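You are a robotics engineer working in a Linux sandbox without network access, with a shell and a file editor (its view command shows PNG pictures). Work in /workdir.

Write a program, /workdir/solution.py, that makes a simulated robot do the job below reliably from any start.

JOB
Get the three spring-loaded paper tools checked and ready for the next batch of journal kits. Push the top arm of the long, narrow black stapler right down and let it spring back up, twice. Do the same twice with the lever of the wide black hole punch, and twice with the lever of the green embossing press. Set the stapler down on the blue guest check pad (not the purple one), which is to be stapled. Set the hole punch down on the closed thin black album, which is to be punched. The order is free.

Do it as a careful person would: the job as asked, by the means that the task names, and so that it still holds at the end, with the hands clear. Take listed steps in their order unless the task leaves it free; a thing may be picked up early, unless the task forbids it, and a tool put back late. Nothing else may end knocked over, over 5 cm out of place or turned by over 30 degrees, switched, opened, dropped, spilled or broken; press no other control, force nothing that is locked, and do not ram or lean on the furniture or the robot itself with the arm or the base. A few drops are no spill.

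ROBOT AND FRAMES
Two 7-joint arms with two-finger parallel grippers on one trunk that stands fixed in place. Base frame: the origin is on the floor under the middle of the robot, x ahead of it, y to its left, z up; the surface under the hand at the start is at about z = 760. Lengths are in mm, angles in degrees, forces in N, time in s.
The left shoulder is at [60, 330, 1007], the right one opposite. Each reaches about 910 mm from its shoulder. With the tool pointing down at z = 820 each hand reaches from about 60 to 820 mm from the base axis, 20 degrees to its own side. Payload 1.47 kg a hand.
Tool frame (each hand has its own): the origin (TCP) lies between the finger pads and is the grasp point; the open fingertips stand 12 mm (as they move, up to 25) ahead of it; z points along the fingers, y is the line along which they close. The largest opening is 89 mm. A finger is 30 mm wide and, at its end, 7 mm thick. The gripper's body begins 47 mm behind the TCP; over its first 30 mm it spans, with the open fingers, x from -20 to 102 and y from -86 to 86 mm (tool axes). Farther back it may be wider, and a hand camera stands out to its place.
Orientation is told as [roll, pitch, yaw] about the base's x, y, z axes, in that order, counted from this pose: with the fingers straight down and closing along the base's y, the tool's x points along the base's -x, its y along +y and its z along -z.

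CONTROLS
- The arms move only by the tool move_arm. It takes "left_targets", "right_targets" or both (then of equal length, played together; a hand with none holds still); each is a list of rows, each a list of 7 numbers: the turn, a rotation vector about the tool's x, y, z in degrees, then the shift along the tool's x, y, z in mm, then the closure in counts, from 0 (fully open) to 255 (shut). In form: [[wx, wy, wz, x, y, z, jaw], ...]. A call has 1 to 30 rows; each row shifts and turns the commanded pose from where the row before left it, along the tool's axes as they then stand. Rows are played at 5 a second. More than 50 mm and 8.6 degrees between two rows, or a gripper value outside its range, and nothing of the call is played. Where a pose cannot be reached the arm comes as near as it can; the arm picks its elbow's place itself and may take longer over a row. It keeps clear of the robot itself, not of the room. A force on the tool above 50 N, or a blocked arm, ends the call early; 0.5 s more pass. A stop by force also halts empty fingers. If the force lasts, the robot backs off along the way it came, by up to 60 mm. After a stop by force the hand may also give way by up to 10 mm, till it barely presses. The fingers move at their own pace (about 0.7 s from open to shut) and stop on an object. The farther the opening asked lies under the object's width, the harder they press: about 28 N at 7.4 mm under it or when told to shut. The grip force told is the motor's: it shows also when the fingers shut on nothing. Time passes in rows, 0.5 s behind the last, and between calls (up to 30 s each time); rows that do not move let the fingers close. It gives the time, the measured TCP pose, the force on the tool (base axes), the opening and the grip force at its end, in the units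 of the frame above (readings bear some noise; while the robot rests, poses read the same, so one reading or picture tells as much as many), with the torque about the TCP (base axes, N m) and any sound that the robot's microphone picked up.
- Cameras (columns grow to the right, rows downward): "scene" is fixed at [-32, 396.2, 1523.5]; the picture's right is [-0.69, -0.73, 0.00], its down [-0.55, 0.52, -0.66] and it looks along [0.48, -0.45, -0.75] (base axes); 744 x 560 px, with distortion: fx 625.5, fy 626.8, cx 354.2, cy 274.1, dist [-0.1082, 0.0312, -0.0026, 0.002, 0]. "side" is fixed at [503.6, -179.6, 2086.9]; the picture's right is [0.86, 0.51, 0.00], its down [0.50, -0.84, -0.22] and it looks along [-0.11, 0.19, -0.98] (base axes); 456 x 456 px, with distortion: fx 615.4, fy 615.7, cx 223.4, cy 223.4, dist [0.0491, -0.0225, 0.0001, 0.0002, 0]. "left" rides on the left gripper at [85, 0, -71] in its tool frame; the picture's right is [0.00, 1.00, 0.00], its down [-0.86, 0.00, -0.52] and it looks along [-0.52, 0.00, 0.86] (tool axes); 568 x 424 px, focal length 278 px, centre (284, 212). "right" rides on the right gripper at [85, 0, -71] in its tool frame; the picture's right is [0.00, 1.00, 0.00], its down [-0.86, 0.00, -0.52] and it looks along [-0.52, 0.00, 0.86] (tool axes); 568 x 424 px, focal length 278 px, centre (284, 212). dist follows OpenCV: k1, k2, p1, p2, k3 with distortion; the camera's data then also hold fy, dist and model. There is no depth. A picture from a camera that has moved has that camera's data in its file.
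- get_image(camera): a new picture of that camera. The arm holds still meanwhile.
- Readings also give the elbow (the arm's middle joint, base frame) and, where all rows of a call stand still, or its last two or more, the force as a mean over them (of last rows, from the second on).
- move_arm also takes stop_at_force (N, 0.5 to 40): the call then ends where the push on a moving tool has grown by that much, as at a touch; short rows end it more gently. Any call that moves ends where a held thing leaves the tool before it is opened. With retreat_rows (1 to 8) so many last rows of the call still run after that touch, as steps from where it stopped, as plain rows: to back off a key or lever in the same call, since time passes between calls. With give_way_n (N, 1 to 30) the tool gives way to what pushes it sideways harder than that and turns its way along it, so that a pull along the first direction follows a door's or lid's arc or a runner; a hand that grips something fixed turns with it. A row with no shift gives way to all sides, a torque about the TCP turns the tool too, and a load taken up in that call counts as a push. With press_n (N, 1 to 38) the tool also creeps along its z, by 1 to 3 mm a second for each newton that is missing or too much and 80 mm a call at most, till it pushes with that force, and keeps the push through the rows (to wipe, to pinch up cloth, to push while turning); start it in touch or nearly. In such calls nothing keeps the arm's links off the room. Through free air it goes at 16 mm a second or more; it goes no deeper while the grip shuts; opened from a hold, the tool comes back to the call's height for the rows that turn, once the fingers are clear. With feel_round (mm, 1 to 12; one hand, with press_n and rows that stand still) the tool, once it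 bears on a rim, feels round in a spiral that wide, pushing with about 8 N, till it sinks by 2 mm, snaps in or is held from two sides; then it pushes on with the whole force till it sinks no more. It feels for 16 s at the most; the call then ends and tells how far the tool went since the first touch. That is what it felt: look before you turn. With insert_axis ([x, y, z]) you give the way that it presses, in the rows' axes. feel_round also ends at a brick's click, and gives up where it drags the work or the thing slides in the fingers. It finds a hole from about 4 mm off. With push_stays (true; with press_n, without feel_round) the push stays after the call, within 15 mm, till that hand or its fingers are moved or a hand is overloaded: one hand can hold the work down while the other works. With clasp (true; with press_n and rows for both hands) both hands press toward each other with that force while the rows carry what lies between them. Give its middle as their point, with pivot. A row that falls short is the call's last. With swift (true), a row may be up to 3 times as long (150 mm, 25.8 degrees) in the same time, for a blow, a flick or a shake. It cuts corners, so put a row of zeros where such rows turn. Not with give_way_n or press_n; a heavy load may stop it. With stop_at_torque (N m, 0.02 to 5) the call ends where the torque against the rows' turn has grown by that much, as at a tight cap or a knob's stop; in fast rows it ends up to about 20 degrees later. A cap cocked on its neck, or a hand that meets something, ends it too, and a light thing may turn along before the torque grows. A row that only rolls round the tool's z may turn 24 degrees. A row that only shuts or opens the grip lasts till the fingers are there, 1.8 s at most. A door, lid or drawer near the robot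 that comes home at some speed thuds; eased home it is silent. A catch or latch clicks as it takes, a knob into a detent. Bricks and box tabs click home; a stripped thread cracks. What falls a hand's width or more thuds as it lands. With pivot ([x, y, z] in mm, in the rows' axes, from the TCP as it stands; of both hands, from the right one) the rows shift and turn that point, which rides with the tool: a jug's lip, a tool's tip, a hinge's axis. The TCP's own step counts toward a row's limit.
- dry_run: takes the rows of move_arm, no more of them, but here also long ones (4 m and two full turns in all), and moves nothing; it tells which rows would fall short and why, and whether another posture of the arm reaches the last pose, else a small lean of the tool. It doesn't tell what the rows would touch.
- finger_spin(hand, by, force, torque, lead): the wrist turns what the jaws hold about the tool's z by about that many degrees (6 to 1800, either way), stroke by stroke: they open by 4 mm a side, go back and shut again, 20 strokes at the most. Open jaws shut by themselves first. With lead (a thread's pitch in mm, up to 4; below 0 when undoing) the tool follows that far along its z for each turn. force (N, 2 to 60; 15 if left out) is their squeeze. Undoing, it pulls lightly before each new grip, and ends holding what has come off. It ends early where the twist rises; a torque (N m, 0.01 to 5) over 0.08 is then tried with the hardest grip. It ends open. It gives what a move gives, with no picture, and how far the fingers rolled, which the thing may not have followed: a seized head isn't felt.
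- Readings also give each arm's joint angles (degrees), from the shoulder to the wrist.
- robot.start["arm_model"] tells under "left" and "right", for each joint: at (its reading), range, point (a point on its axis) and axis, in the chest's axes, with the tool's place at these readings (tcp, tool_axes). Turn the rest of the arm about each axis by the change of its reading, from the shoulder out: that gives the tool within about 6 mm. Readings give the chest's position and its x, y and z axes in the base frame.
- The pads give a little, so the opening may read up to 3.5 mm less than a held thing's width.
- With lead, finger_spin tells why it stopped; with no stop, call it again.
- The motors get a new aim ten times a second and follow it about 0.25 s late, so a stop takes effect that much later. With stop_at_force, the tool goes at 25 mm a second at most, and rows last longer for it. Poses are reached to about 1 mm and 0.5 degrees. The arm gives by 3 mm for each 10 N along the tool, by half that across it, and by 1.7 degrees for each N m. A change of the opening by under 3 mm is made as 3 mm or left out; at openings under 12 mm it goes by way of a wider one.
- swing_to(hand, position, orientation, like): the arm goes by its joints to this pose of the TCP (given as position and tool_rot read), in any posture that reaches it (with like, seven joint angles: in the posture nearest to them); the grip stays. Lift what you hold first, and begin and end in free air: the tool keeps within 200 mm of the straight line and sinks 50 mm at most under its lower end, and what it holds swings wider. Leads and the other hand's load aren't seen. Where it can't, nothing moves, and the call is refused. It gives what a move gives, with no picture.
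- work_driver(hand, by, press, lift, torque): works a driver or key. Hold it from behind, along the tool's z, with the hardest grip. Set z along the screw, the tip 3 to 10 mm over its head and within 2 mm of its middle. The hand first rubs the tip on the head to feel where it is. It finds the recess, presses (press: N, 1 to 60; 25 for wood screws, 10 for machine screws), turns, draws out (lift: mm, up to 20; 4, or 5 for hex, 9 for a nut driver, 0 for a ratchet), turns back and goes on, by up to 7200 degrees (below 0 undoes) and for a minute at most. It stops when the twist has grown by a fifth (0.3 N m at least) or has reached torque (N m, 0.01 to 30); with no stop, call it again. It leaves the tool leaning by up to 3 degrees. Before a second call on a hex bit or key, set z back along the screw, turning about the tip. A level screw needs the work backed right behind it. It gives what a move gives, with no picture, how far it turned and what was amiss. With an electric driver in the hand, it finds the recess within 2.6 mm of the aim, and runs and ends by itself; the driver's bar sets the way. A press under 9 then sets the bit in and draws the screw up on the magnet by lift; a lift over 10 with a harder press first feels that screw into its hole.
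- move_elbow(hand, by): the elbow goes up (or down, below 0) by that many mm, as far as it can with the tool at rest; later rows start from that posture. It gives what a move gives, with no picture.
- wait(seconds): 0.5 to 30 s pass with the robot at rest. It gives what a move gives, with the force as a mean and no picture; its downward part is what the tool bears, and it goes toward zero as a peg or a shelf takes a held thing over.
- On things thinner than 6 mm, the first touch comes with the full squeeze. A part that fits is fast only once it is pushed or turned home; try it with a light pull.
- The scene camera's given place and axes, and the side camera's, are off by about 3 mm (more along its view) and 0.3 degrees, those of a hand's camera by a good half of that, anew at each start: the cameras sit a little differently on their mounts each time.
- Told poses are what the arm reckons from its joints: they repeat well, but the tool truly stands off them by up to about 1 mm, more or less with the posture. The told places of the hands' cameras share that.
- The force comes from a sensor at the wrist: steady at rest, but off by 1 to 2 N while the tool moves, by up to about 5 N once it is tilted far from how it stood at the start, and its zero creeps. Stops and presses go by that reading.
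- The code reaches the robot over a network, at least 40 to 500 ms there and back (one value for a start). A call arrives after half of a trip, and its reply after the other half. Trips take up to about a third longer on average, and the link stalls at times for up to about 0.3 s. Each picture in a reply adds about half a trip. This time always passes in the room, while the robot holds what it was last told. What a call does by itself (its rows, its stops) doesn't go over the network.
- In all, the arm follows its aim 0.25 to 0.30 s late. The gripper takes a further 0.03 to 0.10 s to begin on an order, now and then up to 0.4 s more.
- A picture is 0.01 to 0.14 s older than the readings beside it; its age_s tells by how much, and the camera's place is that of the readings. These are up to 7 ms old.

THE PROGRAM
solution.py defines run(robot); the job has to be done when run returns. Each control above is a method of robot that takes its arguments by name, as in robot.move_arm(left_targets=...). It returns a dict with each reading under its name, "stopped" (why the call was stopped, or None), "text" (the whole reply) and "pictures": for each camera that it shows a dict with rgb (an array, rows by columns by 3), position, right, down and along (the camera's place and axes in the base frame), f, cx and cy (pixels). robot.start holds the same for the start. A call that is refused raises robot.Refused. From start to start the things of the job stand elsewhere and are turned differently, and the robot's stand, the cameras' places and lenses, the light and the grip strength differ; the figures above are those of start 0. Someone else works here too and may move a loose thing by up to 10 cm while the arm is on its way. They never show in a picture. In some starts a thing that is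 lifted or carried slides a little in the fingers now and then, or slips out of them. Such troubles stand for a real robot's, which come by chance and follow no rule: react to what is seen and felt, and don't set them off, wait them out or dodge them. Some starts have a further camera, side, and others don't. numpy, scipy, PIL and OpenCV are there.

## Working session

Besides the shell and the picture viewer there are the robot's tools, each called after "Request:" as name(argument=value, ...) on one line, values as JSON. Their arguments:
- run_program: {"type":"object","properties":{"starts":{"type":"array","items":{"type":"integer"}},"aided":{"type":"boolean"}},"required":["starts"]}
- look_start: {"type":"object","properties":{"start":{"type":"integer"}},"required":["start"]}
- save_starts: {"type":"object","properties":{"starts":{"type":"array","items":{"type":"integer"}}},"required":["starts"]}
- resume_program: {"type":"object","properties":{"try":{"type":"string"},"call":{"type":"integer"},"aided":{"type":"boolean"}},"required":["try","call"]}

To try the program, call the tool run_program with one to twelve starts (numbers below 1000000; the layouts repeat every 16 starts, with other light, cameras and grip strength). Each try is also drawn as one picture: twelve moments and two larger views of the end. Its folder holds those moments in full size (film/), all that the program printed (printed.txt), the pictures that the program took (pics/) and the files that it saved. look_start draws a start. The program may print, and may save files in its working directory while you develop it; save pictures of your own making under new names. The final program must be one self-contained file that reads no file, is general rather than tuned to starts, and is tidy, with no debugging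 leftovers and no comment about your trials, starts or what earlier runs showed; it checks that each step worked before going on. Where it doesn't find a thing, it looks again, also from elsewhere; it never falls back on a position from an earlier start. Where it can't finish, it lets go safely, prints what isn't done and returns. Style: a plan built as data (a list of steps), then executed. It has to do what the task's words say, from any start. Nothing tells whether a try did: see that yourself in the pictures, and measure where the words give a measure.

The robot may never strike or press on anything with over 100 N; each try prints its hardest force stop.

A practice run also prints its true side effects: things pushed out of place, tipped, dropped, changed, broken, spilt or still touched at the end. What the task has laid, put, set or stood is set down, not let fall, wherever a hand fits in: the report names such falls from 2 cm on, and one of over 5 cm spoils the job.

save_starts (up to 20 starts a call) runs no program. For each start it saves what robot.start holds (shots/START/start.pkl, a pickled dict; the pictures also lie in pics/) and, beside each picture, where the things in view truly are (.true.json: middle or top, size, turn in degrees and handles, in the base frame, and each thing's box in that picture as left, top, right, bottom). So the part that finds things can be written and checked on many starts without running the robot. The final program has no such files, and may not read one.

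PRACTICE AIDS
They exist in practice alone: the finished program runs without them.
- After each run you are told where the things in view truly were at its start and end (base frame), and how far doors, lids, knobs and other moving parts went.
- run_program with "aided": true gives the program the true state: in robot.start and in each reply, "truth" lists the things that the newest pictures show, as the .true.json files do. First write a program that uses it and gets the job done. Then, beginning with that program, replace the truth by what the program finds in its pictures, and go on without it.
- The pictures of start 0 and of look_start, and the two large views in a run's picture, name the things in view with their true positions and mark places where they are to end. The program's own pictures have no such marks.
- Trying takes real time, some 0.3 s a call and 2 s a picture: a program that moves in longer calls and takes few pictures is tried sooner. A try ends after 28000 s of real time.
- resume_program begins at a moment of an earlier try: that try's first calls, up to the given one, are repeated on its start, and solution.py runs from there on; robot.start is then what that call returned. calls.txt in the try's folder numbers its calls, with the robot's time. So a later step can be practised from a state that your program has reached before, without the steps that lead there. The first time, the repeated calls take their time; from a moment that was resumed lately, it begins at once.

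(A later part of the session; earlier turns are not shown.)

```bash
cd /workdir && wc -l src/*.py && cat src/a_head.py src/b_things.py
```

```text
  111 src/a_head.py
   94 src/b_things.py
  134 src/c_arm.py
  239 src/d_see.py
  208 src/e_plan.py
  210 src/f_cell.py
  304 src/g_steps.py
 1300 total
"""Work the stapler, the hole punch and the embossing press twice each, then set the
stapler on the blue guest check pad and the hole punch on the black album.

Things are found by fitting their outlines to the pictures, levers are pressed by feel,
and every step is checked before the next one begins.  Units: mm, degrees, N, s.
"""
import contextlib
import copy
import itertools
from dataclasses import dataclass, replace
from functools import cached_property

import cv2
import numpy as np
from scipy.ndimage import maximum_filter
from scipy.optimize import linprog
from scipy.spatial.transform import Rotation

DESK_Z = 760.0
DESK_AREA = ((200.0, 1020.0), (-560.0, 640.0))
WORK_AREA = ((200.0, 780.0), (-480.0, 620.0))      # where a hand can press straight down
JAW_SPAN = 88.8
HANDS = ("left", "right")
UP = np.array([0.0, 0.0, 1.0])
TOOL_DOWN = np.diag([-1.0, 1.0, -1.0])


class StepFailed(Exception):
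    """An attempt at a step did not work."""


class OutOfReach(StepFailed):
    """The chosen hand or posture does not get there; another one may."""


# ---------------------------------------------------------------- geometry

def turn(axis, degrees):
    cos, sin = np.cos(np.radians(degrees)), np.sin(np.radians(degrees))
    return np.array({"y": [[cos, 0, sin], [0, 1, 0], [-sin, 0, cos]],
                     "z": [[cos, -sin, 0], [sin, cos, 0], [0, 0, 1]]}[axis])


def wrap(degrees, period=360.0):
    return (degrees + period / 2) % period - period / 2


def bearing(vector):
    return float(np.degrees(np.arctan2(vector[1], vector[0])))


def tool_axes(heading, lean):
    """Tool axes with the camera toward `heading` and the fingers leaning that way."""
    return turn("z", heading) @ turn("y", -lean) @ turn("z", 180.0) @ TOOL_DOWN


def turn_between(axes, other):
    """The rotation vector, in the first axes and in degrees, that leads to the other."""
    return Rotation.from_matrix(axes.T @ other).as_rotvec(degrees=True)


def box(xs, ys, zs, corner=0.0):
    """Vertices of a box whose upright edges are rounded."""
    plan = []
    for quarter, (x, y) in enumerate(((1, 1), (0, 1), (0, 0), (1, 0))):
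        for angle in np.radians(90.0 * quarter + np.array([0, 30, 60, 90] if corner else [0])):
            plan.append((xs[x] + corner * (np.cos(angle) + 1 - 2 * x),
                         ys[y] + corner * (np.sin(angle) + 1 - 2 * y)))
    return np.array([(x, y, z) for x, y in plan for z in zs], float)


def mirrored(axis, *points):
    """The points together with their mirror images across the given axis."""
    points = np.array(points, float)
    return np.vstack([points, points * np.where(np.arange(3) == axis, -1, 1)])


def plane_grid(xs, ys, z):
    return np.stack(np.meshgrid(xs, ys, [z], indexing="ij"), -1)[:, :, 0]


@dataclass(frozen=True)
class Place:
    """Where a thing stands: the middle of its underside and its turn about the vertical."""
    x: float
    y: float
    z: float
    yaw: float
    slope: tuple = (0.0, 0.0)        # rise of the underside along the thing's x and y

    @cached_property
    def origin(self):
        return np.array([self.x, self.y, self.z])

    @cached_property
    def axes(self):
        return turn("z", self.yaw) @ Rotation.from_rotvec([self.slope[1], -self.slope[0], 0]).as_matrix()

    def to_base(self, points):
        return np.asarray(points, float) @ self.axes.T + self.origin

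    def to_local(self, points):
        return (np.asarray(points, float) - self.origin) @ self.axes

    def moved(self, x, y, yaw):
        return replace(self, x=self.x + x, y=self.y + y, yaw=wrap(self.yaw + yaw))

    def distance(self, other):
        return float(np.hypot(self.x - other.x, self.y - other.y))


# ---------------------------------------------------------------- the things

@dataclass(frozen=True, eq=False)
class Thing:
    """A thing in its own axes, with the origin in the middle of its underside."""
    name: str
    size: tuple          # length along x, length along y, height
    looks: tuple         # (tint, convex parts that stand out by this tint), the main one first
    colour: tuple        # (tint, value that rules the thing out, value that suits it fully)
    patch: tuple         # x range, y range and height of a level patch of that colour
    doubt: float         # the patch tells the thing's turn up to multiples of this angle
    period: float = 360.0
    rests_at: float = 0.0    # height of its underside above the desk
    area: tuple = WORK_AREA  # where it is sought first

    @property
    def shape(self):
        return self.looks[0][1]

    def parts(self, place):
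        return [place.to_base(part) for part in self.shape]


GLOSSY_BLACK = (("dark", 0.2, 1.0), ("gaudy", 1.3, 0.8))

STAPLER = Thing(
    "stapler", (150.0, 38.0, 61.0),
    colour=GLOSSY_BLACK, patch=((-70, 70), (-17, 17), 45.0), doubt=180.0,
    looks=(("dark", (
        box((-75, 75), (-19, 19), (1, 8), corner=10),
        box((38, 66), (-14, 14), (8, 33)),
        mirrored(1, (-69, 6, 49), (-69, 6, 56), (-62, 15, 47), (-62, 14, 57), (-55, 7, 61),
                 (-25, 17.5, 44), (-25, 17, 55), (-25, 7, 61), (15, 17.5, 38), (15, 17, 50),
                 (15, 7, 56), (66, 16, 30), (66, 15, 39), (64, 7, 44), (71, 6, 31), (71, 6, 39)),
    )),))

PUNCH = Thing(
    "hole punch", (115.0, 105.0, 76.0),
    colour=GLOSSY_BLACK, patch=((-56, 56), (-52, 52), 35.0), doubt=30.0,
    looks=(("dark", (
        box((-57, 57), (-52, 52), (1, 13.5), corner=10),
        box((-52, 52), (-1, 43.5), (14, 36.5), corner=4),
        mirrored(0, (53, 31, 36), (53, 28, 41), (53, 12, 53), (53, -2, 60), (53, -2, 55),
                 (25, 28, 42), (25, 12, 55), (25, -2, 63)),
        mirrored(0, (53, -2, 60), (53, -2, 55), (25, -2, 63), (53, -22, 67), (25, -22, 70),
                 (52, -44, 71), (52, -44, 66), (25, -47, 75), (25, -47, 68)),
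    )),))

PRESS_PARTS = (
    box((-49, 49), (-74, 74), (1, 8)),
    box((-15, 15), (33, 67), (8, 42)),
    mirrored(0, (7, 55, 24), (7, 55, 35), (7, -35, 42), (7, -33, 53)),
    mirrored(0, (5, -26, 50), (5, -36, 50), (5, -31, 78), (5, -41, 76)),
    mirrored(0, (5, -33, 81), (5, -39, 73), (5, -71, 95), (5, -75, 84)))

PRESS = Thing(
    "embossing press", (100.0, 150.0, 96.0),
    colour=(("green", 0.2, 0.9), ("dark", -0.8, 0.0)), patch=((-49, 49), (-74, 74), 8.0), doubt=180.0,
    looks=(("green", PRESS_PARTS), ("dark", PRESS_PARTS),
           ("brass", (box((-20, 20), (-51, -11), (10, 31), corner=20),))))

ALBUM = Thing(
    "black album", (125.0, 160.0, 12.0), period=180.0, area=DESK_AREA,
    colour=(("dark", 1.2, 2.2), ("gaudy", 1.5, 1.0)), patch=((-62, 62), (-80, 80), 12.0), doubt=90.0,
    looks=(("dark", (box((-62.5, 62.5), (-80, 80), (0, 12)),)),))

PAD = Thing(
    "blue guest check pad", (85.0, 170.0, 6.0), rests_at=8.0, area=DESK_AREA,
    colour=(("blue", 0.3, 1.2), ("pale", 0.0, 0.8)), patch=((-42, 42), (-67, 45), 6.0), doubt=90.0,
    looks=(("blue", (box((-42.5, 42.5), (-67, 45), (6,)),)),
           ("ink", (box((-37, 37), (59, 70), (6,)),)),
           ("pale", (box((-42.5, 42.5), (-85, 85), (6,)),))))

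SUPPORTS = (ALBUM, PAD)
THINGS = (*SUPPORTS, PRESS, PUNCH, STAPLER)


def settled(thing, place, supports):
    """The place with the height and slope that the thing takes on the desk and these supports."""
    level = Place(place.x, place.y, DESK_Z + thing.rests_at, place.yaw)
    sole = plane_grid(*(np.linspace(3 - size / 2, size / 2 - 3, 13) for size in thing.size[:2]), 0.0)
    sole = sole.reshape(-1, 3)
    ground = np.full(len(sole), level.z)
    for support, spot in supports.items():
        inside = np.abs(spot.to_local(level.to_base(sole))) < np.array(support.size) / 2 - 2
        ground[inside[:, 0] & inside[:, 1]] = spot.z + support.size[2]
    if np.ptp(ground) == 0:
        return replace(level, z=ground[0])
    z, *slope = linprog([1.0, 0.1, 0.1], A_ub=-np.c_[np.ones(len(sole)), sole[:, :2]], b_ub=-ground,
                        bounds=(None, None)).x
    return replace(level, z=z, slope=tuple(slope))
```

```bash
cd /workdir && cat src/c_arm.py src/d_see.py
```

```text
# ---------------------------------------------------------------- the arms

SWIVEL = np.array([0.0, 0.0, 1.0, 0.0, 0.4, 0.0, 0.0])      # joints best kept near zero
# The robot's own shoulder, middle post and other arm, as the left arm meets them: x, y, top, radius.
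TRUNK_POSTS = ((60, 330, 1070, 65), (20, 0, 2000, 30), (50, -300, 1350, 90))


class ArmModel:
    """Forward and inverse kinematics of one arm, from the model that the robot tells."""

    def __init__(self, reading, hand):
        model = reading["arm_model"][hand]
        chest = np.array(reading["chest axes"], float).T
        origin = np.array(reading["chest position"], float)
        self.zero = np.array(model["at"], float)
        self.low, self.high = np.array(model["range"], float).T
        self.points = np.array(model["point"], float) @ chest.T + origin
        axes = np.array(model["axis"], float) @ chest.T
        self.axes = axes / np.linalg.norm(axes, axis=1, keepdims=True)
        self.cross = np.array([np.cross(np.eye(3), axis) for axis in self.axes])
        self.cross_squared = self.cross @ self.cross
        self.tcp = chest @ np.array(model["tcp"], float) + origin
        self.tool = Rotation.from_matrix(chest @ np.array(model["tool_axes"], float).T).as_matrix()
        self.shoulder = self.points[0]
        self.posts = np.array(TRUNK_POSTS) * [1, np.sign(self.shoulder[1]), 1, 1]

    def forward(self, joints):
        """TCP, tool axes, and a point on and the direction of each joint's axis."""
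        angles = np.radians(joints - self.zero)[:, None, None]
        turns = np.eye(3) + np.sin(angles) * self.cross + (1 - np.cos(angles)) * self.cross_squared
        rotation, shift = np.eye(3), np.zeros(3)
        points, axes = np.empty((7, 3)), np.empty((7, 3))
        for k in range(7):
            points[k], axes[k] = rotation @ self.points[k] + shift, rotation @ self.axes[k]
            rotation = rotation @ turns[k]
            shift = points[k] - rotation @ self.points[k]
        return rotation @ self.tcp + shift, rotation @ self.tool, points, axes

    def inverse(self, pose, joints, rounds):
        """Joint angles for a pose, reached from the given ones, or None."""
        for done in range(rounds):
            tcp, tool, points, axes = self.forward(joints)
            error = np.append(pose[0] - tcp, 200 * Rotation.from_matrix(pose[1] @ tool.T).as_rotvec())
            if np.linalg.norm(error) < 1.0 and done >= rounds // 3:
                return joints
            jacobian = np.vstack([np.cross(axes, tcp - points).T, 200 * axes.T])
            solve = jacobian.T @ np.linalg.inv(jacobian @ jacobian.T + 100 * np.eye(6))
            wish = (np.maximum(self.low + 30 - joints, 0) - np.maximum(joints - self.high + 30, 0)
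                    - 0.15 * SWIVEL * joints) * (0.3 if done < rounds // 2 else 0.0)
            step = np.degrees(solve @ error) + wish - solve @ (jacobian @ wish)
            joints = np.clip(joints + step / max(1.0, np.abs(step).max() / 25), self.low + 4, self.high - 4)
        return None

    def strain(self, joints):
        """How awkward a posture is; infinite where the arm would meet the robot or the desk."""
        tcp, tool, points, _ = self.forward(joints)
        elbow, wrist = points[3], points[4]
        outer = np.array([tcp - 30 * tool[:, 2], tcp - 110 * tool[:, 2], tcp - 230 * tool[:, 2],
                          tcp + tool @ [65, 0, -80], wrist])
        room = np.inf
        for x, y, top, radius in self.posts:
            for point in (*outer, (elbow + wrist) / 2)[:6 if top > 1200 else 5]:
                room = min(room, np.hypot(np.hypot(point[0] - x, point[1] - y),
                                          max(point[2] - top, 0)) - radius - 55)
        stretch = np.linalg.norm(wrist - self.shoulder)
        if room < 15 or stretch > 643 or min(wrist[2], elbow[2]) < DESK_Z + 95:
            return np.inf
        margins = np.minimum(joints - self.low, self.high - joints)
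        return float(2 * (np.maximum(1 - margins / 30, 0) ** 2).sum() + (SWIVEL * (joints / 120) ** 2).sum()
                     + max(1 - room / 90, 0) ** 2 + max((stretch - 590) / 40, 0) ** 2
                     + max((DESK_Z + 170 - wrist[2]) / 60, 0) ** 2)

    def postures(self, pose):
        """The workable postures for a pose as (strain, joints), the easiest first."""
        aim = bearing(pose[0] - 200 * pose[1][:, 2] - self.shoulder)
        ready = [np.array([base, -10.0, 0, 100, 0, 70, 0]) for base in np.arange(-150.0, 151, 15)]
        ready = min(ready, key=lambda q: abs(wrap(bearing(self.forward(q)[0] - self.shoulder) - aim)))
        found = []
        for bend, roll in itertools.product((0, -70, 70), (-110, 0, 110)):
            joints = self.inverse(pose, ready + [0, 0, 0, 0, bend, 0, roll], 36)
            if joints is not None and all(np.abs(joints - other).max() > 40 for _, other in found):
                found.append((self.strain(joints), joints))
        return sorted((entry for entry in found if entry[0] < np.inf), key=lambda entry: entry[0])

    def follow(self, joints, poses):
        """The postures along a row of poses, or None if one of them is not workable."""
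        track = []
        for pose in poses:
            joints = self.inverse(pose, joints, 9)
            if joints is None or self.strain(joints) == np.inf:
                return None
            track.append(joints)
        return track


def gripper_parts(width):
    """Convex parts of a gripper in its tool axes: fingers and links first, then the rest."""
    half = width / 2
    tip = 24.0 - 12.0 * (width / JAW_SPAN) ** 2.5
    parts = []
    for side in (1, -1):
        flip = np.array([1, side, 1])
        parts.append(box((-16, 16), (half, half + 13), (tip - 40, tip)) * flip)
        parts.append(np.vstack([box((-14, 14), (half, half + 20), (tip - 40,)),
                                box((-14, 14), (max(half - 24, 0), half + 44), (tip - 72,))]) * flip)
    return parts + [box((-31, 31), (-52, 52), (-150, -46)),
                    box((-59, -31), (-20, 20), (-120, -80)),
                    box((70, 108), (-16, 16), (-98, -62))]


def told_pose(reading, hand):
    rotation = Rotation.from_euler("xyz", reading[hand + "_tool_rot"], degrees=True)
    return np.array(reading[hand + "_position"], float), rotation.as_matrix() @ TOOL_DOWN


def robot_parts(models, reading, camera):
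    """Convex parts of the robot, in the base frame, that may hide things from a camera."""
    parts = []
    blob = np.vstack([np.eye(3), -np.eye(3), box((-.6, .6), (-.6, .6), (-.6, .6))])
    for hand, model in models.items():
        tcp, tool = told_pose(reading, hand)
        gripper = gripper_parts(reading[hand + "_width"])
        if hand == camera:
            parts += [part @ tool.T + tcp for part in gripper[:4]]
            parts.append(box((-31, 31), (-52, 52), (-70, -46)) @ tool.T + tcp)
            continue
        parts += [part @ tool.T + tcp for part in gripper]
        points = model.forward(np.array(reading[hand + "_joint angles"]))[2]
        chain = [points[0], points[2], points[3], points[4], tcp - 250 * tool[:, 2],
                 tcp - 140 * tool[:, 2]]
        parts += [np.vstack([a + 65 * blob, b + 65 * blob]) for a, b in zip(chain, chain[1:])]
    return parts


# ---------------------------------------------------------------- seeing

class View:
    """One picture with its camera, its tints, and the part of it that nothing hides."""

    def __init__(self, picture, hiding_parts=()):
        self.position = np.array(picture["position"], float)
        self.axes = np.array([picture["right"], picture["down"], picture["along"]], float)
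        self.focal = np.array([picture["f"], picture.get("fy", picture["f"])], float)
        self.centre = np.array([picture["cx"], picture["cy"]], float) - 0.5
        self.distortion = picture.get("dist")
        rgb = cv2.GaussianBlur(np.asarray(picture["rgb"], np.float32), (0, 0), 0.7)
        self.clear = np.ones(rgb.shape[:2], np.float32)
        self.clear[self.silhouette(hiding_parts)] = 0
        light = np.log(rgb + 20.0)
        red, green, blue = np.moveaxis(light - self.desk_colour(light), 2, 0)
        brightest = np.maximum(np.maximum(red, green), blue)
        self.tints = {"dark": -brightest / 0.35,
                      "pale": brightest / 0.25,
                      "ink": -(red + green) / 0.3,
                      "green": (green - 0.7 * red - 0.3 * blue) / 0.12,
                      "brass": (red - blue) / 0.4,
                      "blue": (0.6 * green + 0.4 * blue - red) / 0.07,
                      "gaudy": np.hypot(red - green, blue - green) / 0.3}

    def desk_colour(self, light):
        """The commonest colour in the middle of the desk, to which all tints refer."""
        grid = plane_grid(np.arange(300.0, 850.0, 6.0), np.arange(-380.0, 450.0, 6.0), DESK_Z)
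        colours, clear = self.sample(light, self.project(grid))
        colours = colours[clear] if clear.sum() > 100 else light[::4, ::4].reshape(-1, 3)
        colour = np.median(colours, 0)
        for _ in range(3):
            away = np.abs(colours - colour).sum(1)
            colour = np.median(colours[away <= np.median(away)], 0)
        return colour

    def silhouette(self, parts):
        """The pixels on and just round some convex parts."""
        mask = np.zeros(self.clear.shape, np.uint8)
        for part in parts:
            part = part[(part - self.position) @ self.axes[2] > 10.0]
            if len(part) > 2:
                cv2.fillConvexPoly(mask, cv2.convexHull(self.project(part).astype(np.int32)), 1)
        return cv2.dilate(mask, np.ones((9, 9), np.uint8)) > 0

    def without(self, parts):
        """This view with all that these parts hide left out."""
        view = copy.copy(self)
        view.clear = self.clear * ~self.silhouette(parts)
        return view

    def against(self, black_parts):
        """This view with some black parts toned like the desk, so that what stands on them shows."""
        view, region, dark = copy.copy(self), self.silhouette(black_parts), self.tints["dark"]
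        shades = dark[region & (self.clear > 0)]
        black = max(np.percentile(shades, 80), 3.0) if len(shades) else np.inf
        relief = cv2.morphologyEx(np.minimum(dark, np.float32(black) - dark), cv2.MORPH_OPEN, np.ones((3, 3)))
        view.tints = {**self.tints, "dark": np.where(region, relief, dark)}
        return view

    def project(self, points):
        local = (points - self.position) @ self.axes.T
        flat = local[..., :2] / np.maximum(local[..., 2:], 1.0)
        if self.distortion is not None:
            k1, k2, p1, p2, k3 = self.distortion
            x, y = np.moveaxis(np.clip(flat, -0.9, 0.9), -1, 0)
            r2 = np.minimum(x * x + y * y, 1.0)
            flat = flat * (1 + r2 * (k1 + r2 * (k2 + r2 * k3)))[..., None] + np.stack(
                [2 * p1 * x * y + p2 * (r2 + 2 * x * x), 2 * p2 * x * y + p1 * (r2 + 2 * y * y)], -1)
        return flat * self.focal + self.centre

    def pixels_per_mm(self, point):
        return self.focal[0] / np.linalg.norm(point - self.position)

    def sample(self, image, pixels):
        """An image's values at a table of pixels, and which of these are in plain sight."""
        pixels = np.ascontiguousarray(pixels, np.float32)
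        return (cv2.remap(image, pixels, None, cv2.INTER_LINEAR),
                cv2.remap(self.clear, pixels, None, cv2.INTER_LINEAR) > 0.99)

    def likeness(self, thing, points):
        """How well a table of points has the thing's colour (0 to 1), and which are in sight."""
        pixels, likeness = self.project(points), 1.0
        for tint, none, full in thing.colour:
            values, clear = self.sample(self.tints[tint], pixels)
            likeness = likeness * np.clip((values - none) / (full - none), 0, 1)
        return likeness, clear

    def edge_maps(self, tint, slack):
        """For each of 16 outward directions: how clear an edge of the tint lies within `slack` pixels."""
        down, right = np.gradient(self.tints[tint])
        window, maps = np.ones((2 * int(np.clip(round(slack), 3, 10)) + 1,) * 2, np.uint8), []
        for angle in np.radians(np.arange(16) * 22.5):
            cos, sin = float(np.cos(angle)), float(np.sin(angle))
            fall, askew = -cos * right - sin * down, np.abs(cos * down - sin * right)
            maps.append(cv2.dilate(np.tanh(5 * (np.maximum(fall, -0.5 * fall) - askew)), window) - 0.2)
        return np.array(maps)

    def edges_at(self, maps, points, normals):
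        """The edge maps' values for a table of points with a normal for each column, and which are in sight."""
        pixels = self.project(points)
        direction = np.round(np.arctan2(normals[:, 1], normals[:, 0]) / np.radians(22.5)).astype(int) % 16
        columns, rows = np.moveaxis(np.clip(pixels + 0.5, 0, np.array(maps.shape[:0:-1]) - 1).astype(int), -1, 0)
        return maps[direction, rows, columns], self.sample(self.clear, pixels)[1]

    def outline(self, parts, place, spacing):
        """Points on the outline of some convex parts, their pixels and outward normals."""
        hulls = []
        for part in parts:
            points = place.to_base(part)
            pixels = self.project(points)
            order = cv2.convexHull(pixels.astype(np.float32), returnPoints=False)[:, 0]
            following = np.append(order[1:], order[0])
            edges = pixels[following] - pixels[order]
            lengths = np.linalg.norm(edges, axis=1) + 1e-9
            normals = edges[:, ::-1] * [1, -1] / lengths[:, None]
            hulls.append((points[order], points[following], lengths, normals,
                          (pixels[order] * normals).sum(1)))
        points, outward = [], []
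        for begins, ends, lengths, normals, _ in hulls:
            walked = np.cumsum(lengths)
            marks = np.linspace(0, walked[-1], int(min(walked[-1] / spacing, 300)) + 2)[1:-1]
            edge = np.searchsorted(walked, marks)
            rest = ((walked[edge] - marks) / lengths[edge])[:, None]
            points.append(rest * begins[edge] + (1 - rest) * ends[edge])
            outward.append(normals[edge])
        points, outward = np.vstack(points), np.vstack(outward)
        pixels = self.project(points)
        free = np.all([((pixels + 2.0 * outward) @ normals.T > offsets).any(1)
                       for *_, normals, offsets in hulls], 0)
        return points[free], pixels[free], outward[free]


@dataclass(frozen=True)
class Sighting:
    place: Place
    score: float       # 1 where the whole outline stands out and encloses the right colour
    in_view: float     # the factor by which the score is lowered for hidden parts of the outline


def improve(thing, place, views, reach):
    """The shift within `reach` mm, and the like turn, that best lays the outline on edges."""
    steps = np.linspace(-reach, reach, 9)
    moves = np.stack(np.meshgrid(steps, steps, steps[1:-1], indexing="ij"), -1).reshape(-1, 3)
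    total, count, share = np.zeros(len(moves)), 1e-9, 0.0
    for view, (rank, (tint, parts)) in itertools.product(views, enumerate(thing.looks)):
        scale = view.pixels_per_mm(place.origin)
        points, pixels, normals = view.outline(parts, place, max(3.0, 0.5 * reach * scale))
        if not len(points):
            continue
        pitch = max(0.35, reach * scale / 10)
        band = int(np.ceil(max(2.5, 2.5 * scale, 0.3 * reach * scale) / pitch))
        half = int(2.2 * reach * scale / pitch) + band + 1
        across = pitch * (np.arange(-half, half) + 0.5)[:, None] * normals[:, None]
        values, clear = view.sample(view.tints[tint], pixels[:, None] + across)
        seen = clear[:, half - band:half + band].all(1)
        share += seen.mean() if rank == 0 else 0.0
        if not seen.any():
            continue
        points, pixels, normals = points[seen], pixels[seen], normals[seen]
        sums = np.pad(np.cumsum(values[seen], 1), ((0, 0), (1, 0)))
        gaps = np.pad(np.cumsum(~clear[seen], 1), ((0, 0), (1, 0)))
        centres = np.arange(band, sums.shape[1] - band)
        broad, fine = ((2 * sums[:, centres] - sums[:, centres - wide] - sums[:, centres + wide]) / wide
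                       for wide in (band, max(round(0.4 * band), 1)))
        edges = np.tanh(np.max([1.2 * broad, 2.5 * fine, -1.2 * fine], 0))    # a glinting rim counts too
        contrast = (1.2 * edges - 0.2) * (gaps[:, 2 * band:] == gaps[:, :-2 * band])
        shifted = points + np.stack(np.broadcast_arrays(
            [1.0, 0, 0], [0, 1.0, 0], np.cross(UP, points - place.origin) * np.radians(1.0)))
        rates = ((view.project(shifted) - pixels) * normals).sum(-1)
        index = np.clip(moves @ rates / pitch + half - band, 0, contrast.shape[1] - 1)
        rows = np.broadcast_to(np.arange(len(points)), index.shape)
        total += cv2.remap(contrast.astype(np.float32), index.astype(np.float32),
                           rows.astype(np.float32), cv2.INTER_LINEAR).sum(1)
        count += len(points)
    best = int(np.argmax(total - 1e-4 * np.abs(moves).sum(1)))
    in_view = min(1.0, share / (0.7 * np.sqrt(len(views))))
    return Sighting(place.moved(*moves[best]), total[best] / count * in_view, in_view)


def colour_factor(thing, views, dots):
    """For each row of dots: 1 where they have the thing's colour, down to 0.3 where they do not."""
    likeness, clear = map(np.array, zip(*(view.likeness(thing, dots) for view in views)))
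    return np.minimum(1.0, 0.3 + (likeness * clear).sum((0, 2)) / np.maximum(clear.sum((0, 2)), 1))


def fit(thing, place, views, supports, reaches):
    """The thing's best place near a given one, scored by its outline and its colour."""
    for reach in reaches:
        sighting = improve(thing, settled(thing, place, supports), views, reach)
        place = sighting.place
    xs, ys = (np.linspace(*ends, 12)[1:-1] for ends in thing.patch[:2])
    dots = place.to_base(plane_grid(xs, ys, thing.patch[2]).reshape(1, -1, 3))
    return replace(sighting, score=sighting.score * colour_factor(thing, views, dots)[0])


def scan(thing, views, edge_maps, spots, yaws):
    """Rough scores for the thing at each of these yaws and these spots, which lie close together."""
    middle, scores = spots.mean(0), np.zeros((len(yaws), len(spots)))
    core = np.linspace(-0.4, 0.4, 5) * min(thing.size[:2])
    colour = colour_factor(thing, views, spots[:, None] + plane_grid(core, core, thing.patch[2]).reshape(-1, 3))
    likely = colour > 0.45
    shifts = spots[likely, None] - middle
    for row, yaw in zip(scores, yaws if likely.any() else ()):
        total, share = 0.0, 0.0
        for view, maps in zip(views, edge_maps):
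            points, _, normals = view.outline(thing.shape, Place(*middle, yaw), 14 * view.pixels_per_mm(middle))
            if len(points):
                edges, clear = view.edges_at(maps, points + shifts, normals)
                total, share = total + (edges * clear).mean(1), share + clear.mean(1)
        row[likely] = total / np.maximum(share, 0.7 * np.sqrt(len(views)))
    return scores * colour


def guesses(thing, views, area, count=10):
    """The places of a coarse grid over the area where the thing's outline and colour show best."""
    grid = plane_grid(*(np.arange(low, high, 9.0) for low, high in area), DESK_Z + thing.rests_at)
    yaws, tile = np.arange(0.0, thing.period, 12.0), 16
    edge_maps = [view.edge_maps(thing.looks[0][0], 4.5 * view.pixels_per_mm(grid.mean((0, 1)))) for view in views]
    scores = np.zeros((len(yaws), *grid.shape[:2]))
    for i, j in itertools.product(*(range(0, size, tile) for size in grid.shape[:2])):
        part = scores[:, i:i + tile, j:j + tile]
        part[:] = scan(thing, views, edge_maps, grid[i:i + tile, j:j + tile].reshape(-1, 3), yaws).reshape(part.shape)
    nearby = maximum_filter(scores, 5, mode=("wrap", "nearest", "nearest"))
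    peaks = sorted(map(tuple, np.argwhere((scores == nearby) & (scores > 0.05))), key=lambda peak: -scores[peak])
    return [Place(*grid[i, j], yaws[k]) for k, i, j in peaks[:count]]


def search(thing, views, area, supports, expected=None, favour=0.0):
    """Fits of the thing within the area; the one at the expected place gets a favour on its score."""
    rough = sorted((fit(thing, place, views, supports, (12.0, 6.0)) for place in guesses(thing, views, area)),
                   key=lambda sighting: -sighting.score)
    sightings = [fit(thing, sighting.place, views, supports, (6.0, 2.5, 1.2)) for sighting in rough[:6]]
    if expected:
        sighting = fit(thing, expected, views, supports, (8.0, 3.0, 1.2))
        sightings.append(replace(sighting, score=sighting.score / max(sighting.in_view, 0.5) + favour))
    return sightings
```

```bash
cd /workdir && cat src/e_plan.py src/f_cell.py
```

```text
# ---------------------------------------------------------------- choosing hands, grips and ways

def dotted(parts):
    """Points spread over some convex parts."""
    dots = [share * part[:, None] + (1 - share) * part for part in parts for share in (0.25, 0.5)]
    return np.unique(np.round(np.vstack([dot.reshape(-1, 3) for dot in dots]) / 4), axis=0) * 4


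def all_but(thing, places):
    return {other: place for other, place in places.items() if other is not thing}


def clearance(points, obstacles):
    """The least distance from some points to the parts of the given things."""
    least = np.inf
    for thing, place in obstacles.items():
        local = place.to_local(points)
        for part in thing.shape:
            outside = np.maximum(np.maximum(part.min(0) - local, local - part.max(0)), 0)
            least = min(least, np.linalg.norm(outside, axis=-1).min())
    return least


def arm_is_clear(model, track, obstacles):
    """Whether wrist and forearm keep off the obstacles in all these postures."""
    spots = []
    for joints in track:
        tcp, tool, points, _ = model.forward(joints)
        spots += [tcp - 170 * tool[:, 2], tcp - 240 * tool[:, 2], points[4], 0.7 * points[4] + 0.3 * points[3]]
    return clearance(np.array(spots), obstacles) > 70


def line(start, end, step=40.0, twist=7.5):
    """Evenly spaced poses on the straight way from one pose to another, without the first."""
    rotation = turn_between(start[1], end[1])
    count = int(max(1, np.ceil(np.linalg.norm(end[0] - start[0]) / step),
                    np.ceil(np.linalg.norm(rotation) / twist)))
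    return [(start[0] + share * (end[0] - start[0]),
             start[1] @ Rotation.from_rotvec(share * rotation, degrees=True).as_matrix())
            for share in np.arange(1, count + 1) / count]


def shifted(pose, shift):
    return pose[0] + shift, pose[1]


def overhead(pose):
    """The pose in free air, above a working pose, where swings begin and end."""
    return np.array([pose[0][0], pose[0][1], max(pose[0][2], DESK_Z + 220)]), pose[1]


@dataclass(frozen=True, eq=False)
class Grip:
    """A way to take a thing, in the thing's axes."""
    point: np.ndarray    # of the TCP
    axes: np.ndarray     # of the tool
    entry: np.ndarray    # where the TCP comes from, counted from the point
    opening: float
    width: float         # what the opening reads when the thing is held
    cost: float
    droop: float = 0.0   # how far the thing's far end may sink in this grip

    @property
    def heading(self):
        """The direction in which the hand reaches."""
        return bearing(self.axes @ [0.05, 0.0, 1.0])

    def pose(self, place):
        return place.to_base(self.point), place.axes @ self.axes

    def entry_pose(self, place):
        return place.to_base(self.point + self.entry), self.pose(place)[1]

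    def hand_dots(self, width):
        """Points on the gripper, in the thing's axes."""
        return dotted(gripper_parts(width)) @ self.axes.T + self.point


def stapler_grips():
    """Across the top arm; a leaning hand reaches farther and holds nearer to its own end."""
    for heading, (lean, along, height, cost) in itertools.product(
            (0.0, 180.0), ((0, 0, 42, 0.3), (25, 4, 44, 0.0), (40, 14, 46, 0.3), (52, 24, 47, 0.8))):
        ahead = turn("z", heading)[:, 0]
        yield Grip(height * UP - along * ahead, tool_axes(heading, lean), 65 * UP - 20 * ahead,
                   opening=72.0, width=34.0, cost=cost)


def punch_lever_grips():
    """From the front, straight or aslant, with a finger on each face of the lever's plate."""
    straight = tool_axes(90.0, 76.0)
    for roll, (slant, cost) in itertools.product(
            (90.0, -90.0), ((0, 0.0), (25, 0.1), (-25, 0.1), (50, 0.5), (-50, 0.5))):
        yield Grip(np.array([0.0, -35.0, 68.7]), straight @ turn("z", roll) @ turn("y", slant),
                   -55 * straight[:, 2], opening=32.0, width=9.0, cost=cost)


def punch_block_grips():
    """From a side, across a corner of the block under the lever; less steady, but it needs less room."""
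    finger, tip, floor, roof, side = 30.0, 22.0, 19.3, 57.0, 53.5
    for heading, (lean, cost) in itertools.product((0.0, 180.0), ((64, 3.0), (57, 3.3), (50, 3.9), (46, 4.8))):
        axes, ahead, angle = tool_axes(heading, lean), turn("z", heading)[:, 0], np.radians(lean)
        depth = (roof - floor - finger / np.sin(angle)) * np.tan(angle)
        low_corner = np.array([0.0, 21.0, floor]) - (side - depth) * ahead
        yield Grip(low_corner + axes @ [finger / 2, 0, -tip], axes, -(depth + finger * np.cos(angle) + 14) * ahead,
                   opening=62.0, width=44.0, cost=cost, droop=8.0)


@dataclass(frozen=True, eq=False)
class Load:
    """A thing that is to be carried."""
    thing: Thing
    grips: tuple
    weight: float
    turns: tuple         # (turn relative to what it is set on, cost)


STAPLER_LOAD = Load(STAPLER, tuple(stapler_grips()), 2.4, tuple(
    (base + off, abs(off) / 8) for base in (90, -90) for off in (0, 8, -8)))
PUNCH_LOAD = Load(PUNCH, (*punch_lever_grips(), *punch_block_grips()), 3.7, tuple(
    (base + off, abs(off) / 12) for base in (0, 90, 180, 270) for off in (0, 15, -15, 30, -30)))


def seat(support, place, angle):
    """The place of a thing that stands in the middle of a support."""
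    return Place(place.x, place.y, place.z + support.size[2], wrap(place.yaw + angle))


def route(start, goal, height, via, spin):
    """Places along a level way at some height, from above the start to above the goal."""
    corners = np.array([(start.x, start.y), *via, (goal.x, goal.y)])
    walked = np.append(0, np.cumsum(np.linalg.norm(np.diff(corners, axis=0), axis=1) + 1e-6))
    count = int(max(walked[-1] / 18, abs(spin) / 6, 1)) + 1
    return [Place(*(np.interp(share * walked[-1], walked, corners[:, k]) for k in (0, 1)),
                  height, start.yaw + share * spin) for share in np.linspace(0, 1, count + 1)]


def routes(start, goal, gap):
    """Ways from start to goal that keep a gap above both, the low and the short ones first."""
    low = max(start.z + 75 * np.hypot(*start.slope), goal.z) + gap
    middle = np.array([start.x + goal.x, start.y + goal.y]) / 2
    across = turn("z", bearing(goal.origin - start.origin))[:2, 1]
    vias = [[]] + [[middle + off * across] for off in (50, -50, 100, -100, 160, -160)
                   if min(start.x, goal.x) < (middle + off * across)[0] < max(start.x, goal.x)]
    short = wrap(goal.yaw - start.yaw)
    for height, via in [(low, via) for via in vias] + [(DESK_Z + 85, []), (DESK_Z + 120, [])]:
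        for spin in (short, short - np.copysign(360, short)):
            if abs(spin) < 270:
                yield route(start, goal, height, via, spin)


def clear_route(model, joints, load, grip, start, goal, obstacles):
    """The first way along which the arm gets the load past the obstacles, with its postures."""
    dots = np.vstack([grip.hand_dots(grip.width), dotted([box(
        *((-size / 2, size / 2) for size in load.thing.size[:2]), (0, load.thing.size[2]))])])
    for places in routes(start, goal, 20 + grip.droop):
        if clearance(np.vstack([place.to_base(dots) for place in places]), obstacles) < 15:
            continue
        track = model.follow(joints, [grip.pose(place) for place in (*places, goal)])
        if track and arm_is_clear(model, track, obstacles):
            return places, track
    return None, None


@dataclass(frozen=True, eq=False)
class Carry:
    hand: str
    grip: Grip
    angle: float         # the load's turn relative to its support
    posture: np.ndarray  # of the arm overhead, before it goes down to the load
    cost: float


def hand_fits(grip, place, obstacles):
    """Whether the open hand gets to and from a grip without meeting an obstacle."""
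    dots = grip.hand_dots(grip.opening)
    return clearance(np.vstack([place.to_base(dots + share * grip.entry)
                                for share in (0.0, 0.5, 1.0)]), obstacles) > 9


def plan_carries(models, load, start, goals, obstacles):
    """Workable ways to carry the load to one of the goals {angle: (place, cost)}, best first."""
    plans = []
    for (hand, model), grip in itertools.product(models.items(), load.grips):
        if not hand_fits(grip, start, obstacles):
            continue
        entry = grip.entry_pose(start)
        for strain, joints in model.postures(grip.pose(start))[:2]:
            way_in = model.follow(joints, [entry, *line(entry, overhead(entry), 70.0)])
            if not way_in or not arm_is_clear(model, [joints, *way_in], obstacles):
                continue
            for angle, (goal, cost) in goals.items():
                tcp, tool = grip.pose(goal)
                sideways = abs(wrap(goal.yaw + grip.heading - bearing(tcp - model.shoulder)))
                if (np.linalg.norm(tcp - 247 * tool[:, 2] - model.shoulder) < 715
                        and hand_fits(grip, goal, obstacles)):
                    plans.append((strain + grip.cost + cost + (sideways / 90) ** 2,
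                                  hand, grip, angle, joints, way_in[-1]))
    carries = []
    for cost, hand, grip, angle, joints, posture in sorted(plans, key=lambda plan: plan[0])[:60]:
        if len(carries) >= 3 and cost > carries[2].cost:
            break
        places, track = clear_route(models[hand], joints, load, grip, start, goals[angle][0], obstacles)
        if places:
            cost += max(map(models[hand].strain, track)) + 2.0 * (places[0].z > DESK_Z + 65)
            carries = sorted([*carries, Carry(hand, grip, angle, posture, cost)], key=lambda c: c.cost)
    return carries


# ---------------------------------------------------------------- the robot in its room

SAFE_Z = DESK_Z + 125        # fingertips above this height pass over all the things
GIVE = 0.45                  # mm by which the arm gives for each newton, at the least
FOUND = 0.42                 # the least score that counts as a find

# Poses of the left hand as (position, heading, lean); the right hand takes their mirror images.
PARKED = ((380, 450, 1130), -50, 62)
LOOKOUTS = (((345, 190, 1140), 0, 38), ((560, 260, 1040), -25, 40), ((380, 170, 1030), 10, 20))


def side_pose(hand, position, heading, lean):
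    side = 1 if hand == "left" else -1
    return np.array(position, float) * [1, side, 1], tool_axes(side * heading, lean)


class Cell:
    """The robot, its newest readings, and what is known of the things on the desk."""

    def __init__(self, robot):
        self.robot, self.reading = robot, robot.start
        self.models = {hand: ArmModel(robot.start, hand) for hand in HANDS}
        self.fixed_cameras = [name for name in robot.start["pictures"] if name not in HANDS]
        self.aims = {hand: self.pose(hand) for hand in HANDS}
        self.openings = dict.fromkeys(HANDS, JAW_SPAN)
        self.places = {}
        self.misses = {thing: [] for thing in THINGS}      # places where a thing turned out not to be
        self.located_at = None       # the readings at the last look over all things
        self.strokes = dict.fromkeys(THINGS, 0)

    def pose(self, hand):
        return told_pose(self.reading, hand)

    def joints(self, hand):
        return np.array(self.reading[hand + "_joint angles"], float)

    def force(self, hand):
        return np.array(self.reading[hand + "_ft_force"], float)

    def push(self, hand):
        """The force with which the hand presses down."""
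        return self.force(hand)[2]

    def width(self, hand):
        return self.reading[hand + "_width"]

    def rows(self, hand, poses):
        closure = int(round(255 * (1 - self.openings[hand] / JAW_SPAN)))
        poses = [self.aims[hand], *poses]
        return [[*map(float, turn_between(a[1], b[1])), *map(float, a[1].T @ (b[0] - a[0])), closure]
                for a, b in zip(poses, poses[1:])]

    def check_reach(self, hand, poses):
        if hand + " hand would fall short" in self.robot.dry_run(**{hand + "_targets": self.rows(hand, poses)}):
            raise OutOfReach(f"the {hand} arm would fall short")

    def move(self, hand, corners, guard=None, step=40.0, rest=0):
        """Go straight from pose to pose, then rest for some rows; returns why it stopped, or None."""
        poses = [self.aims[hand]]
        for corner in corners:
            poses += line(poses[-1], corner, step)
        poses = poses[1:] + [poses[-1]] * rest
        options = {"stop_at_force": guard} if guard else {}
        for first in range(0, len(poses), 30):
            batch = poses[first:first + 30]
            self.reading = self.robot.move_arm(**{hand + "_targets": self.rows(hand, batch)}, **options)
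            lag = np.linalg.norm(self.pose(hand)[0] - batch[-1][0])
            allowed = 5 + 1.2 * np.linalg.norm(self.force(hand))
            stopped = self.reading["stopped"] or ("the arm fell short" if lag > allowed else None)
            self.aims[hand] = self.pose(hand) if stopped else batch[-1]
            if stopped:
                return stopped
        return None

    def go(self, hand, corners, **options):
        """A move that has to run to its end."""
        stopped = self.move(hand, corners, **options)
        if stopped:
            raise StepFailed(f"the {hand} hand was stopped: {stopped}")

    def set_jaws(self, hand, opening):
        if opening != self.openings[hand]:
            self.openings[hand] = opening
            self.move(hand, [], rest=3)

    def rise(self, hand):
        """Go straight up into free air."""
        above = overhead(self.aims[hand])
        if above[0][2] - self.aims[hand][0][2] > 5:
            self.move(hand, [above], step=25.0)

    def swing(self, hand, pose, posture):
        self.rise(hand)
        orientation = Rotation.from_matrix(pose[1] @ TOOL_DOWN).as_euler("xyz", degrees=True)
        try:
            self.reading = self.robot.swing_to(hand=hand, position=pose[0].tolist(),
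                                               orientation=orientation.tolist(), like=posture.tolist())
        except self.robot.Refused as refusal:
            raise OutOfReach(f"the {hand} arm cannot swing there: {refusal}") from None
        self.aims[hand] = self.pose(hand)
        if self.reading["stopped"]:
            raise StepFailed(f"the {hand} arm was stopped: {self.reading['stopped']}")

    def station(self, hand, where):
        """Bring a hand to one of its standing poses in free air, if it can get there."""
        pose = side_pose(hand, *where)
        if np.linalg.norm(self.pose(hand)[0] - pose[0]) < 10:
            return
        for _, posture in self.models[hand].postures(pose):
            try:
                self.swing(hand, pose, posture)
            except StepFailed:
                continue
            return self.set_jaws(hand, JAW_SPAN)

    def park(self, but=None):
        """Bring the hands out of the way, the one that is nearer to its place first."""
        for hand in sorted(HANDS, key=lambda h: np.linalg.norm(self.pose(h)[0] - side_pose(h, *PARKED)[0])):
            if hand != but:
                self.station(hand, PARKED)

    def bring_overhead(self, hand, pose, posture, opening):
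        """Park the other hand and bring this one into free air above a working pose."""
        self.park(but=hand)
        self.swing(hand, overhead(pose), posture)
        self.set_jaws(hand, opening)

    def views(self, cameras):
        return [View(self.robot.get_image(camera=camera)["pictures"][camera],
                     robot_parts(self.models, self.reading, camera)) for camera in cameras]

    def obstacles(self, thing):
        return all_but(thing, self.places)

    def supports(self, thing):
        """The flat things that this one could stand on, with their places."""
        return {other: place for other, place in self.places.items()
                if other in SUPPORTS and thing not in SUPPORTS}

    def find(self, thing, views, area=None):
        """Look for a thing in an area, or else round its known place, and note where it is."""
        supports = self.supports(thing)
        tall = {other: place for other, place in self.obstacles(thing).items() if other not in SUPPORTS}
        views = [view.without([part for other, place in tall.items() for part in other.parts(place)])
                 for view in views]
        if ALBUM in supports:
            views = [view.against(ALBUM.parts(supports[ALBUM])) for view in views]
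        if area:
            sightings, misses = search(thing, views, area, supports), self.misses[thing]
        else:
            known, misses = self.places[thing], []
            covered = thing in SUPPORTS and any(known.distance(place) < 70 for place in tall.values())
            around = [(middle - 130, middle + 130) for middle in (known.x, known.y)]
            sightings = search(thing, views, around, supports, known, favour=0.22 if covered else 0.08)
        sightings = [sighting for sighting in sightings if sighting.score >= FOUND]
        if sightings:
            self.places[thing] = max(sightings, key=lambda sighting: sighting.score - 0.15 * sum(
                sighting.place.distance(miss) < 40 for miss in misses)).place
        return bool(sightings)

    def forget(self, thing):
        """Give up a thing's place, so that it is sought anew."""
        self.misses[thing].append(self.places.pop(thing))

    def survey(self, wanted):
        """Seek the things whose places are unknown, from more and more lookouts."""
        views = []
        for lookout in LOOKOUTS:
            for hand in HANDS:
                self.station(hand, lookout)
            views += self.views(HANDS)
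            if lookout is LOOKOUTS[0]:
                self.park()
                views += self.views([*self.fixed_cameras, *HANDS])
            for thing in THINGS:
                if thing not in self.places:
                    corners = [*np.transpose(thing.area), *(miss.origin[:2] + margin for miss in self.misses[thing]
                                                            for margin in (-70, 70))]
                    self.find(thing, views, list(zip(np.min(corners, 0), np.max(corners, 0))))
            if all(thing in self.places for thing in wanted):
                return
        missing = [thing.name for thing in wanted if thing not in self.places]
        raise StepFailed("cannot find the " + " and the ".join(missing))

    def locate(self, *wanted):
        """With the hands parked, bring the places of all things up to date; the wanted ones must be found."""
        if self.places and self.located_at is not self.reading:
            self.park()
            views = self.views([*self.fixed_cameras, *HANDS])
            for thing in THINGS:
                if thing in self.places and not self.find(thing, views) and thing in wanted:
                    self.forget(thing)
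        if not all(thing in self.places for thing in wanted):
            self.survey(wanted)
        self.located_at = self.reading

    def look_closely(self, hand, thing):
        """Check a thing's place with the hand's camera; the steeper it looks, the more it corrects."""
        before, (view,) = self.places[thing], self.views([hand])
        if not self.find(thing, [view]):
            self.forget(thing)
            raise StepFailed(f"the {thing.name} is not to be seen from nearby")
        seen = self.places[thing]
        change = np.array([seen.x - before.x, seen.y - before.y, wrap(seen.yaw - before.yaw)])
        if seen.distance(before) > 20 or abs(change[2]) > 12:
            raise StepFailed(f"the {thing.name} is not where it was seen")
        self.places[thing] = before.moved(*change * view.axes[2, 2] ** 2)
        return self.places[thing]
```

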